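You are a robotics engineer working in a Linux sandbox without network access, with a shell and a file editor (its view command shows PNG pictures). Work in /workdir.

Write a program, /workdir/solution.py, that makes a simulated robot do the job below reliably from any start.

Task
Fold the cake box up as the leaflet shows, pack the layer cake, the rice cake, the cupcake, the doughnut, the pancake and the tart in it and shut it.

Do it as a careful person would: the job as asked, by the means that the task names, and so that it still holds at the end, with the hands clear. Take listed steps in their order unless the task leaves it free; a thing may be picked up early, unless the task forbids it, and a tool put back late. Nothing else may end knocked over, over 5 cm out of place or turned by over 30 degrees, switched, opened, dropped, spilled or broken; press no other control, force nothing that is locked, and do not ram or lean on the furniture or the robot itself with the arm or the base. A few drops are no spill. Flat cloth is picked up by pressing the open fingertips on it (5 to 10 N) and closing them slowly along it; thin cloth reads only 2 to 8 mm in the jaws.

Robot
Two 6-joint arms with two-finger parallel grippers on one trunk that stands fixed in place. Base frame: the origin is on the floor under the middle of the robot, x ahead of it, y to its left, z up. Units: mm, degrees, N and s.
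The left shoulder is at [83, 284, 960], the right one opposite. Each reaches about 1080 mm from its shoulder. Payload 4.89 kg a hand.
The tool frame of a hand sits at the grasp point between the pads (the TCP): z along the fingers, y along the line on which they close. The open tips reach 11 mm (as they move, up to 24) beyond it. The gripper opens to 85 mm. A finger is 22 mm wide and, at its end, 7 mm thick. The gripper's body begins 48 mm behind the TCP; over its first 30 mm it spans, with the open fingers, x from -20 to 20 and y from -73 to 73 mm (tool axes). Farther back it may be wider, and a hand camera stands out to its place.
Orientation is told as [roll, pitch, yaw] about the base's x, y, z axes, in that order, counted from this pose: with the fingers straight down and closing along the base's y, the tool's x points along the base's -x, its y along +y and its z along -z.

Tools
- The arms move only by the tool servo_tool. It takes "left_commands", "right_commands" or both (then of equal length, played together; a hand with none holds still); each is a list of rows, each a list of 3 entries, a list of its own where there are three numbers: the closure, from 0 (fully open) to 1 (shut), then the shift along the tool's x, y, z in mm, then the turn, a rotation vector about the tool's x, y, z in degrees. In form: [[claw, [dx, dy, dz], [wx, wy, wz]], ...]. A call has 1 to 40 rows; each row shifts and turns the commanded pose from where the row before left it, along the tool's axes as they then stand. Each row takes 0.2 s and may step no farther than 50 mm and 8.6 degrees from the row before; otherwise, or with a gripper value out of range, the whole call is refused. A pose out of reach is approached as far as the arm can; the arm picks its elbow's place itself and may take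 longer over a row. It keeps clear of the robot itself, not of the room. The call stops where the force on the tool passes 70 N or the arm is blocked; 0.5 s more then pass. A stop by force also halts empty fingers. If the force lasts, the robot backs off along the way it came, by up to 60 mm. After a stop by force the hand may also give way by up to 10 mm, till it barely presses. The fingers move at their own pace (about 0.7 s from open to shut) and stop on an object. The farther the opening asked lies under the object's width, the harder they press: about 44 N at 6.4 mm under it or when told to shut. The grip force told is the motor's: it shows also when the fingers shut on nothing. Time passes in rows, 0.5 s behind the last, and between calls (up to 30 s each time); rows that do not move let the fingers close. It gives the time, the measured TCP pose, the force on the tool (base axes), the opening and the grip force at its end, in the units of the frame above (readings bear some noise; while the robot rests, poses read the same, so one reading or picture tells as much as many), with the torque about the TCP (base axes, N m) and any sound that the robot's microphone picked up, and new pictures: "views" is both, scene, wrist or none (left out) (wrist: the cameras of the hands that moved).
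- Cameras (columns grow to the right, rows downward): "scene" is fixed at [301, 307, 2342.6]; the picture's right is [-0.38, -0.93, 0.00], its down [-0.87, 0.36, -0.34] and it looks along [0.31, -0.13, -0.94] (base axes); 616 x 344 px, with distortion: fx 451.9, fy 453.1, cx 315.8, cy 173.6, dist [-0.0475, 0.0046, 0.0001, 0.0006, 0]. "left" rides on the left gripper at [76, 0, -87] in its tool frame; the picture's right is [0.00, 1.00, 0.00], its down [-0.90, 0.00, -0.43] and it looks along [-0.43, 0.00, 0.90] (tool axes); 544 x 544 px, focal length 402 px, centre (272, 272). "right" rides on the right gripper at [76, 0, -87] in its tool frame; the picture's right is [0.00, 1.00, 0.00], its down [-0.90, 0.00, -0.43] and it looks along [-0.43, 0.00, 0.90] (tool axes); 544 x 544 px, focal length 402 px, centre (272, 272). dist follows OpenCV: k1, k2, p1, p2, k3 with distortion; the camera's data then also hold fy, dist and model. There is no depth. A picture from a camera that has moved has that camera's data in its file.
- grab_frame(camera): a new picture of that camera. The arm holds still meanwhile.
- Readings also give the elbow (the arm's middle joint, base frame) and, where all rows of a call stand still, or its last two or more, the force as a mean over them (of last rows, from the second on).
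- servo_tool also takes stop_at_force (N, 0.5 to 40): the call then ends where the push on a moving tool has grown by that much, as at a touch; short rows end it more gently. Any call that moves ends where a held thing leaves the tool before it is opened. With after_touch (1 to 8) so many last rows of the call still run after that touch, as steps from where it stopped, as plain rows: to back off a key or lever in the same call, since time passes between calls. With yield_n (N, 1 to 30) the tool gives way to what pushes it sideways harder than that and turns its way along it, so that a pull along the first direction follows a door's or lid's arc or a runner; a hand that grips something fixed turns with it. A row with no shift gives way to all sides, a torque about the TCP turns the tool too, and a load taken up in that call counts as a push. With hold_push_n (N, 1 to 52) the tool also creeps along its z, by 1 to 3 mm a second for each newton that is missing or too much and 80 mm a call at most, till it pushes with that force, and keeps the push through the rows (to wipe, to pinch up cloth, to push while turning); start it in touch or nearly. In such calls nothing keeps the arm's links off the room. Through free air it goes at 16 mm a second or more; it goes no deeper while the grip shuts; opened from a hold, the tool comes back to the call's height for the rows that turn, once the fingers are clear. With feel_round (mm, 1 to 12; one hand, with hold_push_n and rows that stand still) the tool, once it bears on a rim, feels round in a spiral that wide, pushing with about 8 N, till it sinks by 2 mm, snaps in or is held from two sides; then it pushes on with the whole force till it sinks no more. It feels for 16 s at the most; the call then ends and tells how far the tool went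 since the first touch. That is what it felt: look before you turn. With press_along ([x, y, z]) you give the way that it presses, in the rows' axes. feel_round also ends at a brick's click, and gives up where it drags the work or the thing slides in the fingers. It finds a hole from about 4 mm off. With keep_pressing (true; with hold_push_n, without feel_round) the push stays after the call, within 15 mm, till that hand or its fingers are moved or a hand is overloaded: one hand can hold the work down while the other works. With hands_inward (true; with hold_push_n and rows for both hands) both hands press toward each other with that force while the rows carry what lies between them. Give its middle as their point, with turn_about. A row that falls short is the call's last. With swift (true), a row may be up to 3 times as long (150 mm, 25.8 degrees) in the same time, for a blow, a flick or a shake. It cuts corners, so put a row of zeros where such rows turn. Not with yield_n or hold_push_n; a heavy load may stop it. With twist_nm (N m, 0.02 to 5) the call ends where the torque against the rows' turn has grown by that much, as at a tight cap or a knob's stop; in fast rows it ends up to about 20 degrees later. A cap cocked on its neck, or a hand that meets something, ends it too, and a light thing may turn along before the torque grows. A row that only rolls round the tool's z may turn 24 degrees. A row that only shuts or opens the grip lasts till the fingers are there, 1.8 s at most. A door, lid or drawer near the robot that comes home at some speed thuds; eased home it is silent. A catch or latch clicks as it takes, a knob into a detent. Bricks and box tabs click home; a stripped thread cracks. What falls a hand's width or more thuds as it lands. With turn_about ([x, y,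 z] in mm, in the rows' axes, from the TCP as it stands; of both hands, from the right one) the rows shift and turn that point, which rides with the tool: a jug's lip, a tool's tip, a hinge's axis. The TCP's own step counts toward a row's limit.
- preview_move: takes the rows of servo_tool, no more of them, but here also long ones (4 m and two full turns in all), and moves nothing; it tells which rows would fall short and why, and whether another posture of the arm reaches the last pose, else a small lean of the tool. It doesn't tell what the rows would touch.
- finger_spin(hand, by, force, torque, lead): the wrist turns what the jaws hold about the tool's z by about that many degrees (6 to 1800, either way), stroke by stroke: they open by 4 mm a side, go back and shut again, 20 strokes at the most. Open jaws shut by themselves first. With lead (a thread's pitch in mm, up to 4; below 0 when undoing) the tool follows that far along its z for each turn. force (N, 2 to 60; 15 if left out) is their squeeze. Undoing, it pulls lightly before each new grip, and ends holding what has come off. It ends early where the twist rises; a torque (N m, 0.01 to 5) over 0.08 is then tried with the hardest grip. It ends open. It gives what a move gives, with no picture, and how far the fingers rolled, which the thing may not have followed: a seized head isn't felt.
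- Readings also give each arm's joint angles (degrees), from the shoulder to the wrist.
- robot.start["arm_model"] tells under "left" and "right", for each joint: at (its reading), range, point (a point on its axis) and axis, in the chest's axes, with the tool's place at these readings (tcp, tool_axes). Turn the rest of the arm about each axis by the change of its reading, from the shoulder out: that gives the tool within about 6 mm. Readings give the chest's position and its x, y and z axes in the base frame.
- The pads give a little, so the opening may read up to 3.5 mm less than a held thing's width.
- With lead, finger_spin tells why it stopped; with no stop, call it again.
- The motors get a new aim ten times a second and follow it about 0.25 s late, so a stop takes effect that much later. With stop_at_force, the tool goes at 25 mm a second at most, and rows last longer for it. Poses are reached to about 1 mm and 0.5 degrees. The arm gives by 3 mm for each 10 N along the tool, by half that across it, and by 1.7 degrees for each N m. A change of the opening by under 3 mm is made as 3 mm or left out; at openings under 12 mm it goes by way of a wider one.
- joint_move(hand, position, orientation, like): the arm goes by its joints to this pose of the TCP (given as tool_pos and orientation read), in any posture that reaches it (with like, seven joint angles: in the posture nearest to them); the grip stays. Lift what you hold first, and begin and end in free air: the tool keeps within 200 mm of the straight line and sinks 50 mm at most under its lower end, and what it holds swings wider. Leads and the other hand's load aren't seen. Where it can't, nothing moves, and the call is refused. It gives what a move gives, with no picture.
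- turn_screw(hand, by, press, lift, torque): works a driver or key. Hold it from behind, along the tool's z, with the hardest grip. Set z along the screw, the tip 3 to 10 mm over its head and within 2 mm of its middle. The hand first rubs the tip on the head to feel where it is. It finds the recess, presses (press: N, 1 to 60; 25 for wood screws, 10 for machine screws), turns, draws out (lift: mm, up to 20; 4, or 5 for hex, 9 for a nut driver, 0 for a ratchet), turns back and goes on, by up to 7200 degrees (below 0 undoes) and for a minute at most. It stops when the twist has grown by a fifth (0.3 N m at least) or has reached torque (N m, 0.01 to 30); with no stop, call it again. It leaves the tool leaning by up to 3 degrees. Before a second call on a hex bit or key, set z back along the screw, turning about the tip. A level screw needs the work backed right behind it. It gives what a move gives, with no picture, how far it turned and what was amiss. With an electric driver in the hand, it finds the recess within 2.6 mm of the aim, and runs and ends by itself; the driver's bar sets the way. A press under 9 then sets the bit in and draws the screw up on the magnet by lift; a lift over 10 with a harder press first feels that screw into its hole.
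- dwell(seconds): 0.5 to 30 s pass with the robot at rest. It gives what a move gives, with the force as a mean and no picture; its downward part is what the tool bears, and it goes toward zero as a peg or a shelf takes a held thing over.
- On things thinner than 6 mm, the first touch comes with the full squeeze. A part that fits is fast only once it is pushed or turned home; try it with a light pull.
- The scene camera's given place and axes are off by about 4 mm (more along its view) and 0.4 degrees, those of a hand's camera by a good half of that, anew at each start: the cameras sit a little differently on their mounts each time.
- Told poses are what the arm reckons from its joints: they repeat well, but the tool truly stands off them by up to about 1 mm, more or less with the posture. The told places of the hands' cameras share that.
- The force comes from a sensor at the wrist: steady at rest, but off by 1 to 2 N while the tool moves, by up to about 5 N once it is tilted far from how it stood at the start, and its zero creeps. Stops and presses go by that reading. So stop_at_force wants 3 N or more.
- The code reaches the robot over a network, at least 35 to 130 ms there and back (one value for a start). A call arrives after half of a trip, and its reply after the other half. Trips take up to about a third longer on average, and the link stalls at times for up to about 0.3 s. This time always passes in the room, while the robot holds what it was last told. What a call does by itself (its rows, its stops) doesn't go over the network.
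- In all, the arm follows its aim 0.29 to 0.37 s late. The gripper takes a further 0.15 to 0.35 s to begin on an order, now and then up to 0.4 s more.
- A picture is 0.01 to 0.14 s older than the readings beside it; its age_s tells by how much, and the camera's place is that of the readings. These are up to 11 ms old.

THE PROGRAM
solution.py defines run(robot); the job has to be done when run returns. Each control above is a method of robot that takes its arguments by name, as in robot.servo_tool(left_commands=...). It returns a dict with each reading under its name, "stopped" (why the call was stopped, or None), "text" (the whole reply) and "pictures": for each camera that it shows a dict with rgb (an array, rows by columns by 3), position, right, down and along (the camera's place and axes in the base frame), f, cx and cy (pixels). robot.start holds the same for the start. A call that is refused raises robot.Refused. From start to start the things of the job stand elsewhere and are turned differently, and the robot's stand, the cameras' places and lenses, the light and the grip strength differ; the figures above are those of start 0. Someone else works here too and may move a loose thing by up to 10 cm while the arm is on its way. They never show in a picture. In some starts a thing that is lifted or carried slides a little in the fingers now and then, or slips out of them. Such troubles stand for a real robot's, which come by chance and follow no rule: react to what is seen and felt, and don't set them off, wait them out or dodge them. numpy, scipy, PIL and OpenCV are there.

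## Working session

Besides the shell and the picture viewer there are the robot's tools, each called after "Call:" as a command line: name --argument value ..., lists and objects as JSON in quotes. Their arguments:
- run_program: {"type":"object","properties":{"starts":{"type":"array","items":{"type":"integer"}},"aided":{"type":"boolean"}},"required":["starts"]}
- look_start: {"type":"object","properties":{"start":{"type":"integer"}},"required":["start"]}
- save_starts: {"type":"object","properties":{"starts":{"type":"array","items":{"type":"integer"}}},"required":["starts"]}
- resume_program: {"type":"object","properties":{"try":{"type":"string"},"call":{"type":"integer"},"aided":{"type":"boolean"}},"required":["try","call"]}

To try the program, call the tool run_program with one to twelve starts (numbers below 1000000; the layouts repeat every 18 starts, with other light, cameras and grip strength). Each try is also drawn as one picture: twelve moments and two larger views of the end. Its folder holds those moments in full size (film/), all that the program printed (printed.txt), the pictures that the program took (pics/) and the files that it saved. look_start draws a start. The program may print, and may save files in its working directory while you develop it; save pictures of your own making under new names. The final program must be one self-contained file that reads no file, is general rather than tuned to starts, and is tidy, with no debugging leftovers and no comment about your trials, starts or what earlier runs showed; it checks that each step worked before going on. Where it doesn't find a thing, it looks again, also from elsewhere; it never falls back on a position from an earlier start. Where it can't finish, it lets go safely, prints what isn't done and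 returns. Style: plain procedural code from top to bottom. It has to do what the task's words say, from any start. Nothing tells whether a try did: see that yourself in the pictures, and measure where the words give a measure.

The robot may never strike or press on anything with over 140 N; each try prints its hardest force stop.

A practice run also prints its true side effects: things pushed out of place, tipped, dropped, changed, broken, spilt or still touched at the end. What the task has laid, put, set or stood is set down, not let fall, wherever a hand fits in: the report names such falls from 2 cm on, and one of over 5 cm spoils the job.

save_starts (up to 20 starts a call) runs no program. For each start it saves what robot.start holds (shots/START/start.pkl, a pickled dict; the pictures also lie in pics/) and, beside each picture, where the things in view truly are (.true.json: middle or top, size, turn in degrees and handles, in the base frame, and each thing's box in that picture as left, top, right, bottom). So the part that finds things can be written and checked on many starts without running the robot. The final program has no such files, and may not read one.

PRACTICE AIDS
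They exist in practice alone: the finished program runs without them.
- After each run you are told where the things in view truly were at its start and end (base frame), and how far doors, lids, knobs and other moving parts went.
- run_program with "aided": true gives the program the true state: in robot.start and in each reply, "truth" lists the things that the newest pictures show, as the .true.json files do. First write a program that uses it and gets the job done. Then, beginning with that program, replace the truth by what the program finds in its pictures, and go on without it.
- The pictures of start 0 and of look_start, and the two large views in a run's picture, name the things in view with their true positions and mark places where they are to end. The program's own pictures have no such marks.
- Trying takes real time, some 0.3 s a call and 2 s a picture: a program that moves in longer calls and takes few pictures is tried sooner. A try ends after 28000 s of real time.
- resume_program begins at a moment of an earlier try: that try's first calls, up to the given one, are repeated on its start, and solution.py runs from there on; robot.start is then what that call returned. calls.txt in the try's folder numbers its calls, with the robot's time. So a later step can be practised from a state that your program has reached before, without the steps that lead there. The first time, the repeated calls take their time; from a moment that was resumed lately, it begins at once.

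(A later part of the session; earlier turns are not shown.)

```bash
cd /workdir; cat dev/p1_head.py dev/p2_vision.py
```

```text
"""Folds the cake box, packs the six cakes and shuts the lid.

All work is done in a frame that is mirrored in y where needed, so that the lid lies toward +y.
Hand 'F' works at the box's front end and hand 'L' at its lid end.  The box frame has its origin
on the table under the middle of the base, with y toward the lid.  Units are mm, degrees and N.
"""
import re

import cv2
import numpy as np
from scipy.ndimage import distance_transform_edt, map_coordinates
from scipy.optimize import least_squares
from scipy.spatial.transform import Rotation

X, Y, Z = np.eye(3)
DOWN = np.diag([-1.0, 1.0, -1.0])
END = {'F': -1, 'L': 1}
OPEN = 85.0
HOVER = 160.0  # height of the fingertips while the camera looks at a cake, clear of the hand's shadow
CARRY = 78.0   # their height while they carry it
SQUASH = 1.9   # how much they squeeze it; a harder grip would leave a dent
CAMERA = np.array([76.0, 0, -87])

# The right half of the flat blank's outline, from the front end to the lid end.
OUTLINE = [(0, -183), (36, -183), (37, -186), (69, -186), (70, -183), (92.4, -183), (95, -139), (133.5, -139),
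           (143.5, -120), (143.5, -80), (144.8, -78), (144.8, 78), (143, 80), (143, 115), (133, 134.4), (96, 134.4),
           (111, 146), (123, 163), (132, 183), (132, 261.5), (92, 277), (87.6, 283), (75.8, 323), (0, 323)]

# Length, width and height of each cake, and how high above its foot the fingertips grip it.
CAKES = {'layer cake': (44, 34, 31, 12), 'rice cake': (44, 34, 31, 12), 'cupcake': (42, 42, 35, 8),
         'doughnut': (46.3, 46.3, 20, 2.5), 'pancake': (52, 30, 23, 2.5), 'tart': (44, 44, 22, 5)}
# The patch of its own colour that a cake shows from above: length, width, height and the width of its hole.
PATCHES = {'layer cake': (44, 34, 30, 0), 'rice cake': (44, 34, 30, 0), 'cupcake': (38, 38, 24, 0),
           'doughnut': (46, 46, 15, 14), 'pancake': (52, 29, 15, 0), 'tart': (44, 44, 15, 28)}
# Colours against the table's, in shade and in glare, on a log scale: red over green, blue over green, brightness.
COLOURS = {'table': [(0.03, -0.03, -0.3), (-0.04, 0.05, 0.15)], 'card': [(-0.2, 0.25, -0.2), (-0.31, 0.38, 0.8)],
           'leaf': [(-0.68, -0.42, -0.3), (-0.52, -0.1, 0.12)], 'layer cake': [(0.82, 0.63, -0.75), (0.18, 0.48, 0.25)],
           'rice cake': [(-0.83, -0.52, 0), (-0.54, 0.02, 0.58)], 'cupcake': [(0.06, 0.92, -0.3), (0, 0.76, 0.22)],
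           'doughnut': [(0.12, -0.2, -0.15), (0.03, -0.16, 0.28)], 'pancake': [(-0.64, -0.5, 0.15), (-0.54, -0.32, 0.6)],
           'tart': [(-0.03, -0.56, 0.1), (-0.15, -0.47, 0.48)]}

state = {'robot': None, 'side': 1, 'table': 740.0, 'edge': None, 'box': None, 'pinned': None, 'carrying': None,
         'packed': [], 'heard': ''}
pose, aim, force, gap, asked, squeeze, table_colour = {}, {}, {}, {}, {}, {}, {}
mount = {'left': np.zeros(6), 'right': np.zeros(6)}


class Stuck(Exception):
    """A step did not work, and trying again did not help."""


# ---------------------------------------------------------------- geometry

def sin(a):
    return np.sin(np.radians(a))


def cos(a):
    return np.cos(np.radians(a))


def turn(axis, angle):
    return Rotation.from_rotvec(np.asarray(axis, float) * angle, degrees=True).as_matrix()


def placed(points, box):
    """Points of the box frame in the work frame."""
    return np.asarray(points, float) @ turn(Z, box[2]).T + [box[0], box[1], state['table']]


def in_box(point):
    return turn(Z, -state['box'][2]) @ (point - placed((0, 0, 0), state['box']))


def tip_length(opening):
    return np.interp(opening, [0, 10, 21, 32, 42.5, 53, 64.4, 75, 85.3],
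                     [23.7, 24.1, 24.1, 23.5, 22.4, 20.5, 17.9, 14.8, 11.0])


def at(tip, axes, opening, box=None):
    """The waypoint that puts the middle of the fingertips at a point of the box frame."""
    box = state['box'] if box is None else box
    return placed(tip - axes[:, 2] * tip_length(opening), box), turn(Z, box[2]) @ axes, opening


def here(hand, shift=(0, 0, 0), opening=None):
    return aim[hand][0] + shift, aim[hand][1], asked[hand] if opening is None else opening


def leaning(hand, lean, spin=0, ahead=0):
    """Tool axes with the wrist leaning toward the hand's own end, and back toward the robot."""
    return turn(Y, -ahead) @ turn(X, -END[hand] * lean) @ turn(Z, -END[hand] * spin) @ DOWN


def lowest(axes):
    """From the middle of the shut fingertips to their lowest point."""
    return -np.sign(axes[2, 0].round(3)) * 11 * axes[:, 0] - np.sign(axes[2, 1].round(3)) * 7 * axes[:, 1]


def tip_of(hand):
    point, axes = pose[hand]
    return in_box(point + axes[:, 2] * tip_length(asked[hand]))


def force_on(hand):
    return turn(Z, -state['box'][2]) @ force[hand]


def in_reach(hand, waypoint):
    point, axes, _ = waypoint
    return np.linalg.norm(point - 242 * axes[:, 2] - [60, END[hand] * 420, 960]) < 905


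def first_in_reach(hand, waypoints):
    return next((waypoint for waypoint in waypoints if in_reach(hand, waypoint)), waypoints[-1])


# ---------------------------------------------------------------- moving

def arm(hand):
    return 'right' if (hand == 'F') == (state['side'] > 0) else 'left'


def note(reply):
    mirror = np.array([1.0, state['side'], 1.0])
    for hand in 'FL':
        name = arm(hand)
        if name + '_tool_pos' in reply:
            axes = Rotation.from_euler('xyz', reply[name + '_orientation'], degrees=True).as_matrix() @ DOWN
            pose[hand] = (mirror * reply[name + '_tool_pos'], mirror[:, None] * axes * mirror)
            force[hand] = mirror * reply[name + '_wrist_force']
            gap[hand] = reply[name + '_opening']
            squeeze[hand] = reply[name + '_gripper_force']
    if state['pinned']:
        hand, offset = state['pinned']
        state['box'] = np.append(pose[hand][0][:2] + offset, state['box'][2])
    state['heard'] += ' '.join(line for line in reply['text'].split('\n') if line.startswith('heard'))
    return reply


def take_stock(reply):
    note(reply)
    for hand in 'FL':
        aim[hand], asked[hand] = pose[hand], min(gap[hand], OPEN)


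def wait(seconds):
    note(state['robot'].dwell(seconds=seconds))


def holding(hand, grip=0.2):
    """A light grip hardly stands out from the noise of the grip force, so readings are summed till the case is plain."""
    excess = squeeze[hand] - grip
    for reading in range(12):
        if not -0.8 < excess < 0.5:
            break
        wait(0.5)
        excess += squeeze[hand] - grip
    return excess > 0


def rows_of(start, waypoints, step):
    """Servo rows through the waypoints, each with the number of the waypoint it leads to."""
    (p0, a0), side, rows = start, state['side'], []
    for number, (p1, a1, opening) in enumerate(waypoints):
        w = Rotation.from_matrix(a0.T @ a1).as_rotvec(degrees=True)
        n = int(max(1, np.ceil(np.linalg.norm(p1 - p0) / step), np.ceil(np.linalg.norm(w) / 8)))
        for i in range(n):
            shift = (a0 @ turn(w, i / n)).T @ (p1 - p0) / n
            closure = float(np.clip(1 - opening / 85.3, 0, 1))
            rows.append(([closure, (shift * [1, side, 1]).tolist(), (w / n * [side, 1, side]).tolist()], number))
        p0, a0 = p1, a1
    return rows


def move(ways, step=40, **options):
    """Leads each hand through its waypoints.  True if they got to the end without a stop."""
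    rows = {hand: rows_of(aim[hand], way, step) for hand, way in ways.items()}
    count = max(map(len, rows.values()))
    for hand, way in ways.items():
        rows[hand] += [([rows[hand][-1][0][0], [0, 0, 0], [0, 0, 0]], len(way) - 1)] * (count - len(rows[hand]))
        asked[hand] = way[-1][2]
    for first in range(0, count, 40):
        commands = {arm(hand) + '_commands': [row for row, _ in rows[hand][first:first + 40]] for hand in ways}
        reply = note(state['robot'].servo_tool(**commands, views='none', **options))
        if reply['stopped'] or 'out of reach' in reply['text']:
            for hand in ways:
                aim[hand] = pose[hand]
            if 'left the tool' not in (reply['stopped'] or '') or (state['carrying'] and not holding(state['carrying'])):
                return False
            row = first + int(re.search(r'stopped in row (\d+)', reply['text']).group(1)) - 1
            return move({hand: way[rows[hand][row][1]:] for hand, way in ways.items()}, step, **options)
    for hand, way in ways.items():
        aim[hand] = way[-1][:2]
        if 'hold_push_n' in options:
            aim[hand] = (pose[hand][0] - force[hand] / 2.7, aim[hand][1])
        elif np.linalg.norm(force[hand]) < 2 and np.linalg.norm(aim[hand][0] - pose[hand][0]) > 1.5:
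            aim[hand] = pose[hand]
    return True


def go(hand, *waypoints, step=40):
    """A move that has to get through."""
    if not move({hand: waypoints}, step):
        raise Stuck('the %s hand was held up on its way' % arm(hand))


def touch(hand, waypoint, step=3, push=4):
    """Creeps toward the waypoint.  True if the hand met something."""
    return not move({hand: [waypoint]}, step, stop_at_force=push)


# ---------------------------------------------------------------- seeing

def look(hand):
    """A picture of the hand's camera, with the camera's place and axes in the work frame."""
    name = arm(hand)
    return as_view(note(state['robot'].grab_frame(camera=name))['pictures'][name], name, gap[hand])


def as_view(picture, name, opening):
    mirror = np.array([1.0, state['side'], 1.0])
    rows, columns = np.indices(picture['rgb'].shape[:2])
    fingers = (rows > picture['cy'] + 44) & (np.abs(columns - picture['cx']) > 1.5 * opening - 15)
    return {'arm': name, 'rgb': cv2.GaussianBlur(picture['rgb'].astype(np.float32), (0, 0), 0.7),
            'clear': (~fingers).astype(np.float32), 'position': mirror * picture['position'], 'f': picture['f'],
            'axes': mirror[:, None] * np.column_stack([picture[k] for k in ('right', 'down', 'along')]),
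            'centre': np.array([picture['cx'], picture['cy']]) - 0.5}


def camera_of(view, error=None):
    """The camera's place and axes, corrected for how it sits on its mount."""
    error = mount[view['arm']] if error is None else error
    return view['position'] + view['axes'] @ error[:3], view['axes'] @ turn(error[3:], 1)


def pixels_of(view, points):
    position, axes = camera_of(view)
    local = (points - position) @ axes
    return view['centre'] + view['f'] * local[..., :2] / np.maximum(local[..., 2:], 1)


def points_of(view, pixels, height, error=None):
    """Where the rays through the pixels come down to the height."""
    position, axes = camera_of(view, error)
    rays = np.concatenate([(pixels - view['centre']) / view['f'], np.ones_like(pixels[..., :1])], -1) @ axes.T
    return position + rays * ((height - position[2]) / rays[..., 2])[..., None]


def colours_at(view, points):
    """The colours at a grid of points, and which of the points are in sight."""
    pixels = pixels_of(view, points).astype(np.float32)
    return cv2.remap(view['rgb'], pixels, None, cv2.INTER_LINEAR), cv2.remap(view['clear'], pixels, None, cv2.INTER_LINEAR) > 0.99


def grid(xs, ys, height):
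    x, y = np.meshgrid(xs, ys, indexing='ij')
    return np.stack([x, y, np.full_like(x, height)], -1)


def whole(half):
    return half + [(-x, y) for x, y in half[::-1]]


def edges_along(corners, height=3.0):
    """Points and outward normals along a line of corners that runs anticlockwise round the card."""
    points, normals = [], []
    for a, b in zip(np.array(corners[:-1], float), np.array(corners[1:], float)):
        length = np.linalg.norm(b - a)
        for distance in np.arange(5, length - 4.9, 4):
            points.append([*(a + (b - a) * distance / length), height])
            normals.append([(b - a)[1] / length, (a - b)[0] / length, 0])
    return np.array(points), np.array(normals)


def find_edges(view, edges, box, width):
    """Searches across the expected edges for the step from white card to what lies beside it."""
    points, normals = edges
    offsets = np.arange(-width - 2, width + 2.1, 0.5)
    lines = placed(points[:, None] + offsets[:, None] * normals[:, None], box)
    colours, clear = colours_at(view, lines)
    blue = colours[..., 2]
    drop = (blue[:, :-6] - blue[:, 6:]) / (blue[:, :-6] + 20)
    slope = np.maximum(blue[:, :-1] - blue[:, 1:], 0) ** 2 + 1e-6
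    near = np.abs(np.arange(slope.shape[1]) - (drop.argmax(1)[:, None] + 2.5)) <= 4
    found = (slope * near * (offsets[:-1] + 0.25)).sum(1) / (slope * near).sum(1)
    good = clear.all(1) & (drop.max(1) > 0.2)
    return good, pixels_of(view, placed(points + found[:, None] * normals, box))[good], clear.all(1)


def fit_box(views, edges, box, widths=(10, 5, 3), calibrate=False):
    """Fits the box's place, and the cameras' mounts if asked, to the edges.  Also gives the share that fits."""
    points, normals = edges
    arms = sorted({view['arm'] for view in views}) if calibrate else []
    values = np.concatenate([box, *[mount[name] for name in arms]])
    stiffness = np.concatenate([[0.05] * 3, *[[0.5] * 3 + [4] * 3 for _ in arms]])
    usual = np.concatenate([box, np.zeros(6 * len(arms))])

    def misses(values):
        errors, parts = dict(zip(arms, values[3:].reshape(-1, 6))), []
        for view, (good, pixels, _) in zip(views, found):
            expected = placed(points[good], values[:3])
            seen = points_of(view, pixels, expected[:, 2], errors.get(view['arm']))
            parts.append(((seen - expected) * (normals[good] @ turn(Z, values[2]).T)).sum(1))
        return np.concatenate(parts)

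    for width in widths:
        found = [find_edges(view, edges, values[:3], width) for view in views]
        for scale in (width, width / 3, width / 6):
            weights = 1 / np.hypot(1, misses(values) / scale) ** 2
            values = least_squares(lambda v: np.append(weights * misses(v), stiffness * (v - usual)), values, x_scale='jac').x
        mount.update(zip(arms, values[3:].reshape(-1, 6)))
    return values[:3], (np.abs(misses(values)) < 1.2).sum() / max(sum(clear.sum() for _, _, clear in found), 40)


def spot_box(views, stage, yaws):
    """The rough place of the box, by matching its shape from above against what is white on the table."""
    tray = [(0, -83), (98, -83), (98, 80)]
    lid = [corner for corner in OUTLINE if corner[1] > 140]
    half = {'flat': OUTLINE, 'walled': [(0, -183), (96, -183), (98, 80)] + lid, 'lid': tray + lid, 'locked': tray + lid,
            'tray': tray + [(94, 250), (0, 250)]}[stage]
    xs, ys = np.arange(400, 1200, 4.0), np.arange(-700, 700, 4.0)
    ground = grid(xs, ys, state['table'])
    white, seen = np.zeros(ground.shape[:2], np.float32), np.zeros(ground.shape[:2], np.float32)
    for view in views:
        colours, clear = colours_at(view, ground)
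        red, blue = colours[..., 0], colours[..., 2]
        low, high = np.percentile(blue[clear & (red > np.median(red[clear]))], [10, 97])
        white += clear * np.clip(6 * ((blue - low) / (high - low) - 0.55), -1, 1)
        seen += clear
    white /= np.maximum(seen, 1)
    best = (-np.inf, None)
    for yaw in yaws:
        shape = np.zeros((181, 181), np.uint8)
        corners = np.array(whole(half)) @ turn(Z, yaw)[:2, :2].T / 4 + 90
        cv2.fillPoly(shape, [(corners[:, ::-1] * 16).round().astype(np.int32)], 1, shift=4)
        inner = cv2.erode(shape, np.ones((9, 9)))
        template = 2.0 * shape - cv2.dilate(shape, np.ones((9, 9))) - 0.7 * inner
        score = cv2.filter2D(white, -1, template.astype(np.float32), borderType=cv2.BORDER_CONSTANT)
        i, j = np.unravel_index(score.argmax(), score.shape)
        if score[i, j] > best[0]:
            best = (score[i, j], np.array([xs[i], ys[j], yaw]))
    return best[1]


def edges_of(stage):
    """The edges of the box that stand out against the table at a stage of the folding."""
    flat = edges_along(whole(OUTLINE))
    if stage == 'flat':
        return flat
    rim = [edges_along([(97, -75), (97, 75)], 49.7), edges_along([(-95.3, 75), (-95.3, -75)], 49.7),
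           edges_along([(-90, -83.5), (90, -83.5)], 51)]
    front, lid = ([part[keep] for part in flat] for keep in (flat[0][:, 1] < -141, flat[0][:, 1] > 150))
    parts = {'walled': [front, lid], 'lid': [lid], 'locked': [lid, rim[2]], 'tray': rim}[stage]
    return np.vstack([part[0] for part in parts]), np.vstack([part[1] for part in parts])


def viewpoint(hand, y, height, spin=0):
    """The waypoint from which the camera has a spot on the box's middle line in the middle of its clear field."""
    axes, box = turn(Z, spin) @ DOWN, state['box']
    offset = height * (Z + 0.235 * axes[:, 0]) - axes @ CAMERA
    tilts = [turn(Y, -ahead) for ahead in (0, 4, 8, 12, 16)]
    return first_in_reach(hand, [(placed(y * Y + tilt @ offset, box), turn(Z, box[2]) @ tilt @ axes, OPEN) for tilt in tilts])


def look_over_box(stage, height=390, spin=0):
    ends = {'F': -50 if stage == 'tray' else -90, 'L': 210}
    move({hand: [viewpoint(hand, ends[hand], height, spin)] * 2 for hand in 'FL'})
    return [look(hand) for hand in 'FL']


def locate(stage):
    """Measures where the box is, searching the whole table if it is not where it was."""
    edges = edges_of(stage)
    for height in (390, 450, 350, 500):
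        views = look_over_box(stage, height)
        fits = [fit_box(views, edges, state['box'])]
        if fits[0][1] < 0.8:
            rough = spot_box(views, stage, range(-45, 46, 3))
            fits += [fit_box(views, edges, start + [0, y, 0], (14, 6, 3)) for start in (fits[0][0], rough) for y in (-20, 0, 20)]
        box, share = max(fits, key=lambda fit: fit[1])
        if share >= 0.5:
            shift, state['box'] = np.abs(box - state['box']).max(), box
            if shift < 30:
                return dict(zip('FL', views))
    raise Stuck('the box was not found')


def learn_table_colour(views):
    """Notes for each camera how the table looks beside the blank; all other colours are told against it."""
    points, normals = edges_of('flat')
    beside = placed(points + 18 * normals, state['box'])
    beside = beside[None, beside[:, 0] > np.median(beside[:, 0])]
    for name in mount:
        samples = [colours_at(view, beside) for view in views if view['arm'] == name]
        table_colour[name] = np.median(np.vstack([colours[clear] for colours, clear in samples]), 0)


def likeness(view, points, kind):
    """1 where the colour is nearest to that kind's, 0 where it is not or out of sight."""
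    colours, clear = colours_at(view, points)
    logs = np.log((colours + 4) / (table_colour[view['arm']] + 4))
    tone, off = np.stack([logs[..., 0] - logs[..., 1], logs[..., 2] - logs[..., 1], 0.4 * logs[..., 1]], -1), {}
    for name, ends in COLOURS.items():
        dull, shiny = np.array(ends) * [1, 1, 0.4]
        share = np.clip((tone - dull) @ (shiny - dull) / np.sum((shiny - dull) ** 2), 0, 1)
        off[name] = np.linalg.norm(tone - dull - share[..., None] * (shiny - dull), axis=-1)
    own = off.pop(kind)
    return clear * np.clip((np.minimum(np.min(list(off.values()), 0), 0.3) - own) / 0.05, 0, 1).astype(np.float32)


def spot_cake(views, name, xs, ys, foot=10):
    """The x, y and yaw at which a patch of the cake's colour and shape lies within the grid, or None."""
    length, width, height, hole = PATCHES[name]
    ground, pitch = grid(xs, ys, state['table'] + foot + height), xs[1] - xs[0]
    u, v = grid(*[np.arange(-40, 40.1, pitch)] * 2, 0).transpose(2, 0, 1)[:2]
    best = (0.55, None)
    for view in views:
        like = likeness(view, ground, name)
        for place in state['packed']:
            like[np.linalg.norm(ground[..., :2] - placed(place, state['box'])[:2], axis=-1) < 22] = 0
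        for yaw in range(0, 180 if length > width else 1, 3 if pitch < 2 else 10):
            along, across = u * cos(yaw) + v * sin(yaw), v * cos(yaw) - u * sin(yaw)
            outside = np.maximum(np.abs(along) - length / 2, np.abs(across) - width / 2) if length > width else np.hypot(u, v) - width / 2
            inner = np.clip(0.5 - outside / pitch, 0, 1) * (np.hypot(u, v) >= hole / 2)
            ring = np.clip(0.5 + outside / pitch, 0, 1) * (outside < 10)
            template = inner / inner.sum() - ring / ring.sum()
            score = cv2.filter2D(like, -1, template.astype(np.float32), borderType=cv2.BORDER_CONSTANT)
            i, j = np.unravel_index(score.argmax(), score.shape)
            if score[i, j] > best[0]:
                best = (score[i, j], np.array([xs[i], ys[j], yaw]))
    state['score'] = best[0]
    return best[1]
```

```bash
cd /workdir; cat dev/p3_fold.py
```

```text
# ---------------------------------------------------------------- finding the blank and bringing it to the table's edge

def survey(y, x=640, pitch=6):
    """Pictures of the table from high up, with the hands that far to either side."""
    move({hand: [(np.array([x, END[hand] * y, 1140.0]), turn(Y, -pitch) @ DOWN, OPEN)] * 2 for hand in 'FL'})
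    return [look(hand) for hand in 'FL']


def find_blank():
    for y, x in ((160, 640), (260, 700), (160, 560)):
        views = survey(y, x)
        box, share = fit_box(views, edges_of('flat'), spot_box(views, 'flat', range(-180, 180, 3)), (12, 6), True)
        if share > 0.6:
            state['side'] = 1 if cos(box[2]) > 0 else -1
            state['box'] = np.array([box[0], state['side'] * box[1], (state['side'] * box[2] + 90) % 180 - 90])
            take_stock(state['robot'].dwell(seconds=0.5))
            return
    raise Stuck('the flat box was not found')


def calibrate():
    """Finds how the hand cameras sit on their mounts, from pictures of the blank with the hands turned."""
    for attempt in range(3):
        for name in mount:
            mount[name] = np.zeros(6)
        views = []
        for spin, height in ((-80, 330), (80, 330), (0, 390)):
            views += look_over_box('flat', height, spin)
        state['box'], share = fit_box(views, edges_of('flat'), state['box'], calibrate=True)
        if share > 0.75:
            return learn_table_colour(views)
        locate('flat')
    raise Stuck('the pictures of the flat box do not agree')


def feel_table_edge():
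    y = placed([(x, y, 0) for x, y in whole(OUTLINE)], state['box'])[:, 1].min() - 35
    spot = lambda x, z: at(np.array([x, y, z]), DOWN, 0, box=(0, 0, 0))
    for x in (555, 480):
        go('F', spot(x, 110), spot(x, 15))
        if not touch('F', spot(x, -12), step=5) and touch('F', spot(state['box'][0], -12), step=5):
            state['edge'] = pose['F'][0][0] + 11
            return go('F', here('F', -25 * X), here('F', 130 * Z - 25 * X))
        go('F', here('F', 110 * Z))
    raise Stuck("the table's edge was not found")


def map_boards():
    """A function that tells how far points on the table are from the leaf boards."""
    xs, ys = np.arange(450, 1150, 4.0), np.arange(-750, 750, 4.0)
    leaf = sum(likeness(view, grid(xs, ys, state['table'] + 10), 'leaf') > 0 for view in survey(380, 660))
    leaf = cv2.morphologyEx((leaf > 0).astype(np.uint8), cv2.MORPH_OPEN, np.ones((3, 3)))
    leaf[xs < state['edge']] = 0
    distance = 4 * distance_transform_edt(leaf == 0) - 6
    return lambda points: map_coordinates(distance, [(points[:, 0] - xs[0]) / 4, (points[:, 1] - ys[0]) / 4], order=1, mode='nearest')


def plan_slide(room):
    """The blank's way to a place where its near side overhangs the table, clear of the boards."""
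    start, rim = state['box'], edges_of('flat')[0][::3]
    working = np.vstack([rim, [(0, 360, 0)]])
    goals = [np.array([state['edge'] + 42, y, 0]) for y in range(-220, 140, 5)]
    goal = max(goals, key=lambda box: min(room(placed(working, box)).min(), 35) - 0.1 * abs(box[1] + 50))
    share = np.linspace(0, 1, int(max(np.linalg.norm(goal[:2] - start[:2]) / 10, abs(goal[2] - start[2]) / 2, 2)) + 1)[:, None]
    bends = [np.array([0, y, yaw]) for y in range(-40, 41, 10) for yaw in (-8, -4, 0, 4, 8)]
    way = lambda bend: start + (goal - start) * share + bend * sin(180 * share)
    return way(max(bends, key=lambda bend: sum(min(room(placed(rim, box)).min(), 12) for box in way(bend)) - 0.05 * np.abs(bend).sum()))


def slide_blank(room):
    """Pushes the blank along with a fingertip in a notch of its outline at either end."""
    for attempt in range(5):
        locate('flat')
        way = plan_slide(room)
        if (np.abs(way[-1] - way[0]) < [7, 20, 2.5]).all():
            return
        notch, off, axes = {}, {}, {}
        for hand, corner in (('F', np.array([95.0, -152, 0])), ('L', np.array([84.0, 294, 0]))):
            flank = np.array([-1 if (placed(corner, way[-1]) - placed(corner, way[0]))[0] > 8 else 1, 1, 1])
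            notch[hand], off[hand] = corner * flank, np.array([14, 4 * END[hand], 0]) * flank
            axes[hand] = leaning(hand, 12 * (hand == 'F'), 0, 25 * flank[0] if flank[0] > 0 else -12)
        spot = lambda hand, z, clear=1, box=None: at(notch[hand] + clear * off[hand] + z * Z - lowest(axes[hand]), axes[hand], 0, box)
        move({hand: [spot(hand, 110), spot(hand, 10)] for hand in 'FL'})
        level = {}
        for hand in 'FL':
            felt = touch(hand, spot(hand, -6))
            level[hand] = (tip_of(hand) + lowest(axes[hand]))[2] - 1 if felt else 0.3
        move({hand: [spot(hand, level[hand])] + [spot(hand, level[hand], 0, box) for box in [way[0], *way, way[-1]]] for hand in 'FL'}, step=15)
        state['box'] = way[-1]
        move({hand: [spot(hand, 3), spot(hand, 110)] for hand in 'FL'})
    raise Stuck("the flat box would not come to the table's edge")


# ---------------------------------------------------------------- holding and creasing

def other(hand):
    return 'L' if hand == 'F' else 'F'


def let_go(hand):
    state['pinned'] = None
    go(hand, here(hand, -110 * aim[hand][1][:, 2]), step=10)


def hold(hand, y, stage, then=None):
    """Locates the box and pins it to the table at a point of its middle line, where it is then to show those edges."""
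    axes, edges = leaning(hand, 30, 90), edges_of(then or stage)
    for attempt in range(3):
        view = locate(stage)[other(hand)]
        seen = 1 if then else fit_box([view], edges, state['box'], (3,))[1]
        go(hand, at(np.array([0, y, 5]) - 130 * axes[:, 2], axes, 30), at(np.array([0, y, 5]) - 60 * axes[:, 2], axes, 30))
        if touch(hand, at(np.array([0, y, 0]), axes, 30), step=5) and tip_of(hand)[2] < 16:
            down = (aim[hand][1].T @ -Z * [1, state['side'], 1]).tolist()
            move({hand: [here(hand)] * 6}, hold_push_n=40, keep_pressing=True, press_along=down)
            box, share = fit_box([look(other(hand))], edges, state['box'], (5, 3))
            stayed = share > 0.3 and np.abs(box - state['box']).max() < (7 if share > 0.7 else 4)
            if force[hand][2] > 25 and (stayed or seen < 0.6):
                state['pinned'] = (hand, (box if stayed and share > 0.7 else state['box'])[:2] - pose[hand][0][:2])
                return
        let_go(hand)
    raise Stuck('the box could not be held down')


def bore(load, hand):
    """How much of an earlier force reading has gone, now that the hand is clear."""
    wait(0.8)
    return np.linalg.norm(load - force_on(hand))


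def pry_up(hand, hinge, out, length, axes):
    """Lifts a flat panel by the grip of a finger's flank on its edge.  Gives where the hinge and the table were felt."""
    face, miss = 11, 0
    for attempt in range(4):
        outside = hinge + out * (length + face + 7 + miss)
        go(hand, at(outside + 70 * Z, axes, 0), at(outside + 10 * Z, axes, 0))
        touch(hand, at(outside - 8 * Z, axes, 0))
        low, free = tip_of(hand)[2], force_on(hand)
        if not touch(hand, at(outside - 16 * out + low * Z, axes, 0), step=1.5):
            go(hand, at(outside + 70 * Z, axes, 0))
            continue
        miss = (tip_of(hand) - hinge) @ out - face - length
        arc = lambda a, press=9 + attempt: at(hinge + out * (miss + length * cos(a) + 1.5 * sin(a) + face - press) + Z * (low - 2 + length * sin(a)), axes, 0)
        go(hand, *[arc(0, press) for press in (0, 2, 4, 6, 8)], *[arc(a) for a in (0, 0, 0, 2, 4, 7, 10, 14, 20, 26, 32, 36, 36, 36)])
        push = (force_on(hand) - free) @ out
        go(hand, arc(36, 0), at(hinge + out * (length + face + 7 + miss) + 22 * Z, axes, 0))
        if push > 4:
            return hinge + out * miss, low
    raise Stuck('a panel would not come up from the table')


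def crease(hand, hinge, out, length, angle, axes, seconds):
    """Folds a flat panel past the angle at which it is to stay, since the card springs back."""
    hinge, out = np.array([*hinge, 0.0]), np.array([*out, 0.0])
    face, heel = 11, -lowest(axes)[2]
    felt, low = pry_up(hand, hinge, out, length, axes)

    def arc(a):
        flank = felt + out * (1.5 * sin(a) + face - np.interp(a, [25, 60], [5.5, 2.5]))
        if a <= 90:
            return at(flank + out * length * cos(a) + Z * (max(low, heel) + length * (sin(a) - sin(11))), axes, 0)
        return at(flank + out * (length - 10) * cos(a) + Z * (heel + 0.5 + (length - 10) * sin(a) - 1.5 * cos(a)), axes, 0)

    go(hand, at(felt + out * (length + face + 5) + Z * max(low, heel), axes, 0), *[arc(a) for a in (11, 11, 11, *range(14, angle, 6), angle)])
    wait(seconds)
    load = force_on(hand)
    go(hand, *[arc(a) for a in np.linspace(angle, angle / 2, 6)], at(felt + out * (0.4 * length + face) + 70 * Z, axes, 0))
    if bore(load, hand) < 1.2:
        raise Stuck('a panel slipped from the finger')


def fold_ear(hand, flank, first, seconds):
    """Sweeps the ear at the hand's own end of a side wall into the box, lifting it over the slots in the base."""
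    end = END[hand]

    def spot(a, z=None, off=0):
        along, normal = np.array([-flank * sin(a), end * cos(a), 0]), np.array([flank * cos(a), end * sin(a), 0])
        flesh = max(np.abs(normal) @ [11, 7, 0], np.abs(normal) @ [8, 13, 0])
        radius, height = np.interp(a, [45, 110], [44, 35]), np.interp(a, [45, 110], [8, 22])
        point = np.array([flank * 96.5, end * 78.2, z or height]) + radius * along + (1.5 + flesh + off) * normal
        return at(point, leaning(hand, np.interp(a, [0, 60], [12, 0])), 0)

    for attempt in range(3):
        off = 10 if first else 42
        go(hand, spot(first, 85, off), spot(first, 14, off), *[spot(a) for a in range(first, 71, 10)])
        if move({hand: [spot(a) for a in (*range(80, 162, 10), 162)]}, stop_at_force=6):
            wait(seconds)
            load = force_on(hand)
            go(hand, *[spot(a, 22) for a in np.linspace(162, 65, 6)], spot(65, 85))
            if bore(load, hand) > 0.3:
                return
        else:
            wall = lambda x, z: at(np.array([flank * x, end * 45, z]), DOWN, 0)
            go(hand, spot(60, 22), spot(60, 85), wall(75, 85), wall(75, 36), wall(92, 36), wall(92, 36), wall(75, 36), wall(75, 85), step=20)
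        first = 20
    raise Stuck('an ear would not fold')


def fold_sides_and_ears():
    hold('L', 25, 'flat')
    for flank in (-1, 1):
        lean = next((a for a in (0, 8, 15) if in_reach('F', at(np.array([flank * 165, -15, 0]), leaning('F', a), 0))), 20)
        crease('F', (flank * 96.5, -15), (flank, 0), 48.2, 152, leaning('F', lean), 10)
    for flank in (1, -1):
        fold_ear('F', flank, 0, 1.5)
    let_go('L')
    hold('F', -20, 'walled')
    for flank in (1, -1):
        fold_ear('L', flank, 0, 1.5)
    let_go('F')


# ---------------------------------------------------------------- the double front wall

def finger(hand, point, lean, across, opening=0):
    """The waypoint that has a point of the fingertips, that far along the jaws' line, at the given point."""
    axes = leaning(hand, lean)
    return at(point - axes[:, 1] * across, axes, opening)


def reach_under(hand, end):
    """Slips the fingertips, just outside the table's edge, under the hand's end of the card.  Gives their x."""
    outside = min(state['edge'] - placed((0, end, 0), state['box'])[0] - 28, -60)
    for x in (outside, outside - 7):
        spot = lambda beyond, z: finger(hand, np.array([x, end + END[hand] * beyond, z]), 45, -END[hand] * 7)
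        go(hand, spot(32, 130), spot(32, 22))
        if not touch(hand, spot(32, -26), step=5, push=5):
            go(hand, spot(-12, -26), spot(-13, -5), step=6)
            return x * X
    raise Stuck('there is no room to reach under the card')


def front_point(wall, roll, distance):
    """A point on the inner wall's outer face, with the front wall raised and the rest rolled over by these angles."""
    way = lambda a: np.array([0, -cos(a), sin(a)])
    return (np.array([0, -81.5, 1.5]) + 48 * way(wall) + 7 * way(wall + min(roll / 2, 60))
            + distance * way(wall + roll) + 1.5 * way(wall + roll - 90))


def square_sides():
    for flank in (1, -1):
        spot = lambda x, z: at(np.array([flank * x, -45, z]), DOWN, 0)
        go('F', spot(135, 85), spot(135, 36))
        go('F', *[spot(106, 36)] * 3, step=8)
        go('F', spot(125, 36), spot(125, 85))


def raise_front():
    """Stands the front wall up from its overhanging corner and creases the roll."""
    for attempt in range(3):
        corner = reach_under('F', -183)
        go('F', *[finger('F', front_point(a, 10, 33) + corner * np.interp(a, [15, 50], [1, 0]), np.interp(a, [30, 90], [45, 30]), 7) for a in range(2, 91, 4)])
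        go('F', *[finger('F', front_point(91, a, 32), np.interp(a, [10, 90], [30, 0]), np.interp(a, [85, 100], [7, -7])) for a in range(15, 126, 10)], step=4)
        wait(3)
        load = force_on('F')
        go('F', *[finger('F', front_point(wall, roll, 38), 0, 7) for wall, roll in ((90, 100), (90, 80), (80, 65), (65, 55), (45, 45))], step=8)
        if bore(load, 'F') > 1.5:
            return
    raise Stuck('the front wall would not come up')


def pinch_front():
    """Straddles the front wall and rolls the inner wall down against it.  True if the two lie together."""
    line = -35 * X

    def pinch(roll):
        # The finger goes low on the inner wall and then rises, which draws the tabs over the base.
        point, lean = front_point(90, roll, np.interp(roll, [125, 155, 180], [32, 43, 36])) + line, (180 - roll) / 2
        opening = (point[1] + 83.5) / cos(lean)
        return finger('F', point, lean, opening / 2, opening - np.interp(roll, [155, 180], [0, 4]))

    go('F', *[finger('F', front_point(42, 42, 38) + line, 45, 28, 56)] * 3)
    go('F', *[finger('F', front_point(wall, roll, 34) + line, 45, 28, 56) for wall, roll in ((50, 50), (65, 60), (80, 70), (90, 80), (90, 90))], step=6)
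    go('F', *[pinch(roll) for roll in (*range(97, 150, 7), *range(150, 181, 3))], step=3)
    wait(0.8)
    height = tip_of('F')[2]
    for lift in (3, 6, 9, 12):
        if gap['F'] > 13:
            go('F', *[at(line + [0, gap['F'] / 2 - 84, height + lift], DOWN, 6.5)] * 4)
    return gap['F'] <= 13


def press_tabs_home():
    """While one hand guides the double wall low down, the other presses its top till the tabs click into their slots."""
    axes = leaning('L', 25)
    top = lambda z, back=0: at(np.array([75, -75, z]) - back * axes[:, 2], axes, 0)
    guide = lambda opening: at(np.array([-35, -78, 8]), DOWN, opening)
    go('F', *[here('F', opening=14)] * 3, guide(14), *[guide(9.5)] * 5, step=5)
    state['pinned'] = None
    go('L', here('L', (0, 0, 25)), here('L', (0, 20, 60)), at(np.array([55, -10, 65]), leaning('L', 35, 90), 30), top(65, 60), top(64))
    for opening in (9.5, 6.5, 10.5, 6.5):
        go('F', *[guide(opening)] * 6)
        go('L', *[top(32)] * 4, step=3)
        go('L', top(50), step=6)
        if 'click' in state['heard']:
            break
    go('F', *[guide(16)] * 4)
    go('L', top(38), top(38), top(64), step=6)
    go('L', top(65, 110))


def lock_front():
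    for attempt in range(3):
        hold('L', 25, 'lid' if attempt else 'walled')
        square_sides()
        if attempt == 0:
            raise_front()
        state['heard'] = ''
        if pinch_front():
            press_tabs_home()
        else:
            let_go('L')
        go('F', *[here('F', opening=40)] * 4, here('F', 100 * Z, 40))
        if 'click' in state['heard']:
            return
    raise Stuck('the front wall did not lock')


# ---------------------------------------------------------------- the lid

def behind_lid(angle, distance):
    """A point on the outer face of the back wall and the lid, raised in one line by the angle."""
    return np.array([0, 81.5 + distance * cos(angle) + 1.5 * sin(angle), 1.5 + distance * sin(angle) - 1.5 * cos(angle)])


def raise_lid():
    """Stands the back wall and the lid up from the flap's overhanging corner.  They spring half way back."""
    hold('F', -20, 'locked')
    for flank in (1, -1):
        fold_ear('L', flank, 70, 5)
    for attempt in range(3):
        corner = reach_under('L', 323)
        back = lambda angle, distance=223: finger('L', behind_lid(angle, distance) + corner * np.interp(angle, [10, 40], [1, 0]), 45, -7)
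        go('L', *[back(a) for a in range(1, 100, 2)], step=10)
        wait(5)
        go('L', *[back(a) for a in range(96, 23, -4)], back(24, 290))
        go('L', here('L', 130 * Z), *[viewpoint('L', 380, 390)] * 2)
        flap = placed(grid(np.arange(-20, 60.0), np.arange(305, 318.0), 3), state['box'])
        if likeness(look('L'), flap, 'card').mean() < 0.3:
            return let_go('F')
    raise Stuck('the lid would not come up')


def crease_wings_and_flap():
    """The lid is leant back on the table for this.  The flap gets only half a crease: it has to
    spring against the front wall to keep the lid shut."""
    hold('F', 180, 'tray', 'lid')
    for flank in (-1, 1):
        crease('L', (flank * 92.2, 228), (flank, 0), 40, 170, DOWN, 5)
    crease('L', (0, 282.6), (0, 1), 40.4, 90, leaning('L', 0, 90), 0.5)
    go('L', here('L', 100 * Y), viewpoint('L', 330, 390))
    let_go('F')


def push_onto_table():
    """Two fingertips on the near wall push the tray in from the table's edge."""
    for attempt in range(3):
        locate('tray')
        way = state['edge'] + 106 - state['box'][0]
        if way < 8:
            return
        spot = lambda x, z, box=None: at(np.array([x, 8, z]), DOWN, OPEN, box)
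        goal = np.array([state['box'][0] + way, state['box'][1], 0])
        go('F', spot(-125, 100), spot(-125, 22))
        go('F', spot(-109, 22), spot(-109, 22, goal), step=8)
        state['box'] = goal
        go('F', spot(-125, 22), spot(-125, 100))
    raise Stuck('the tray would not come onto the table')
```

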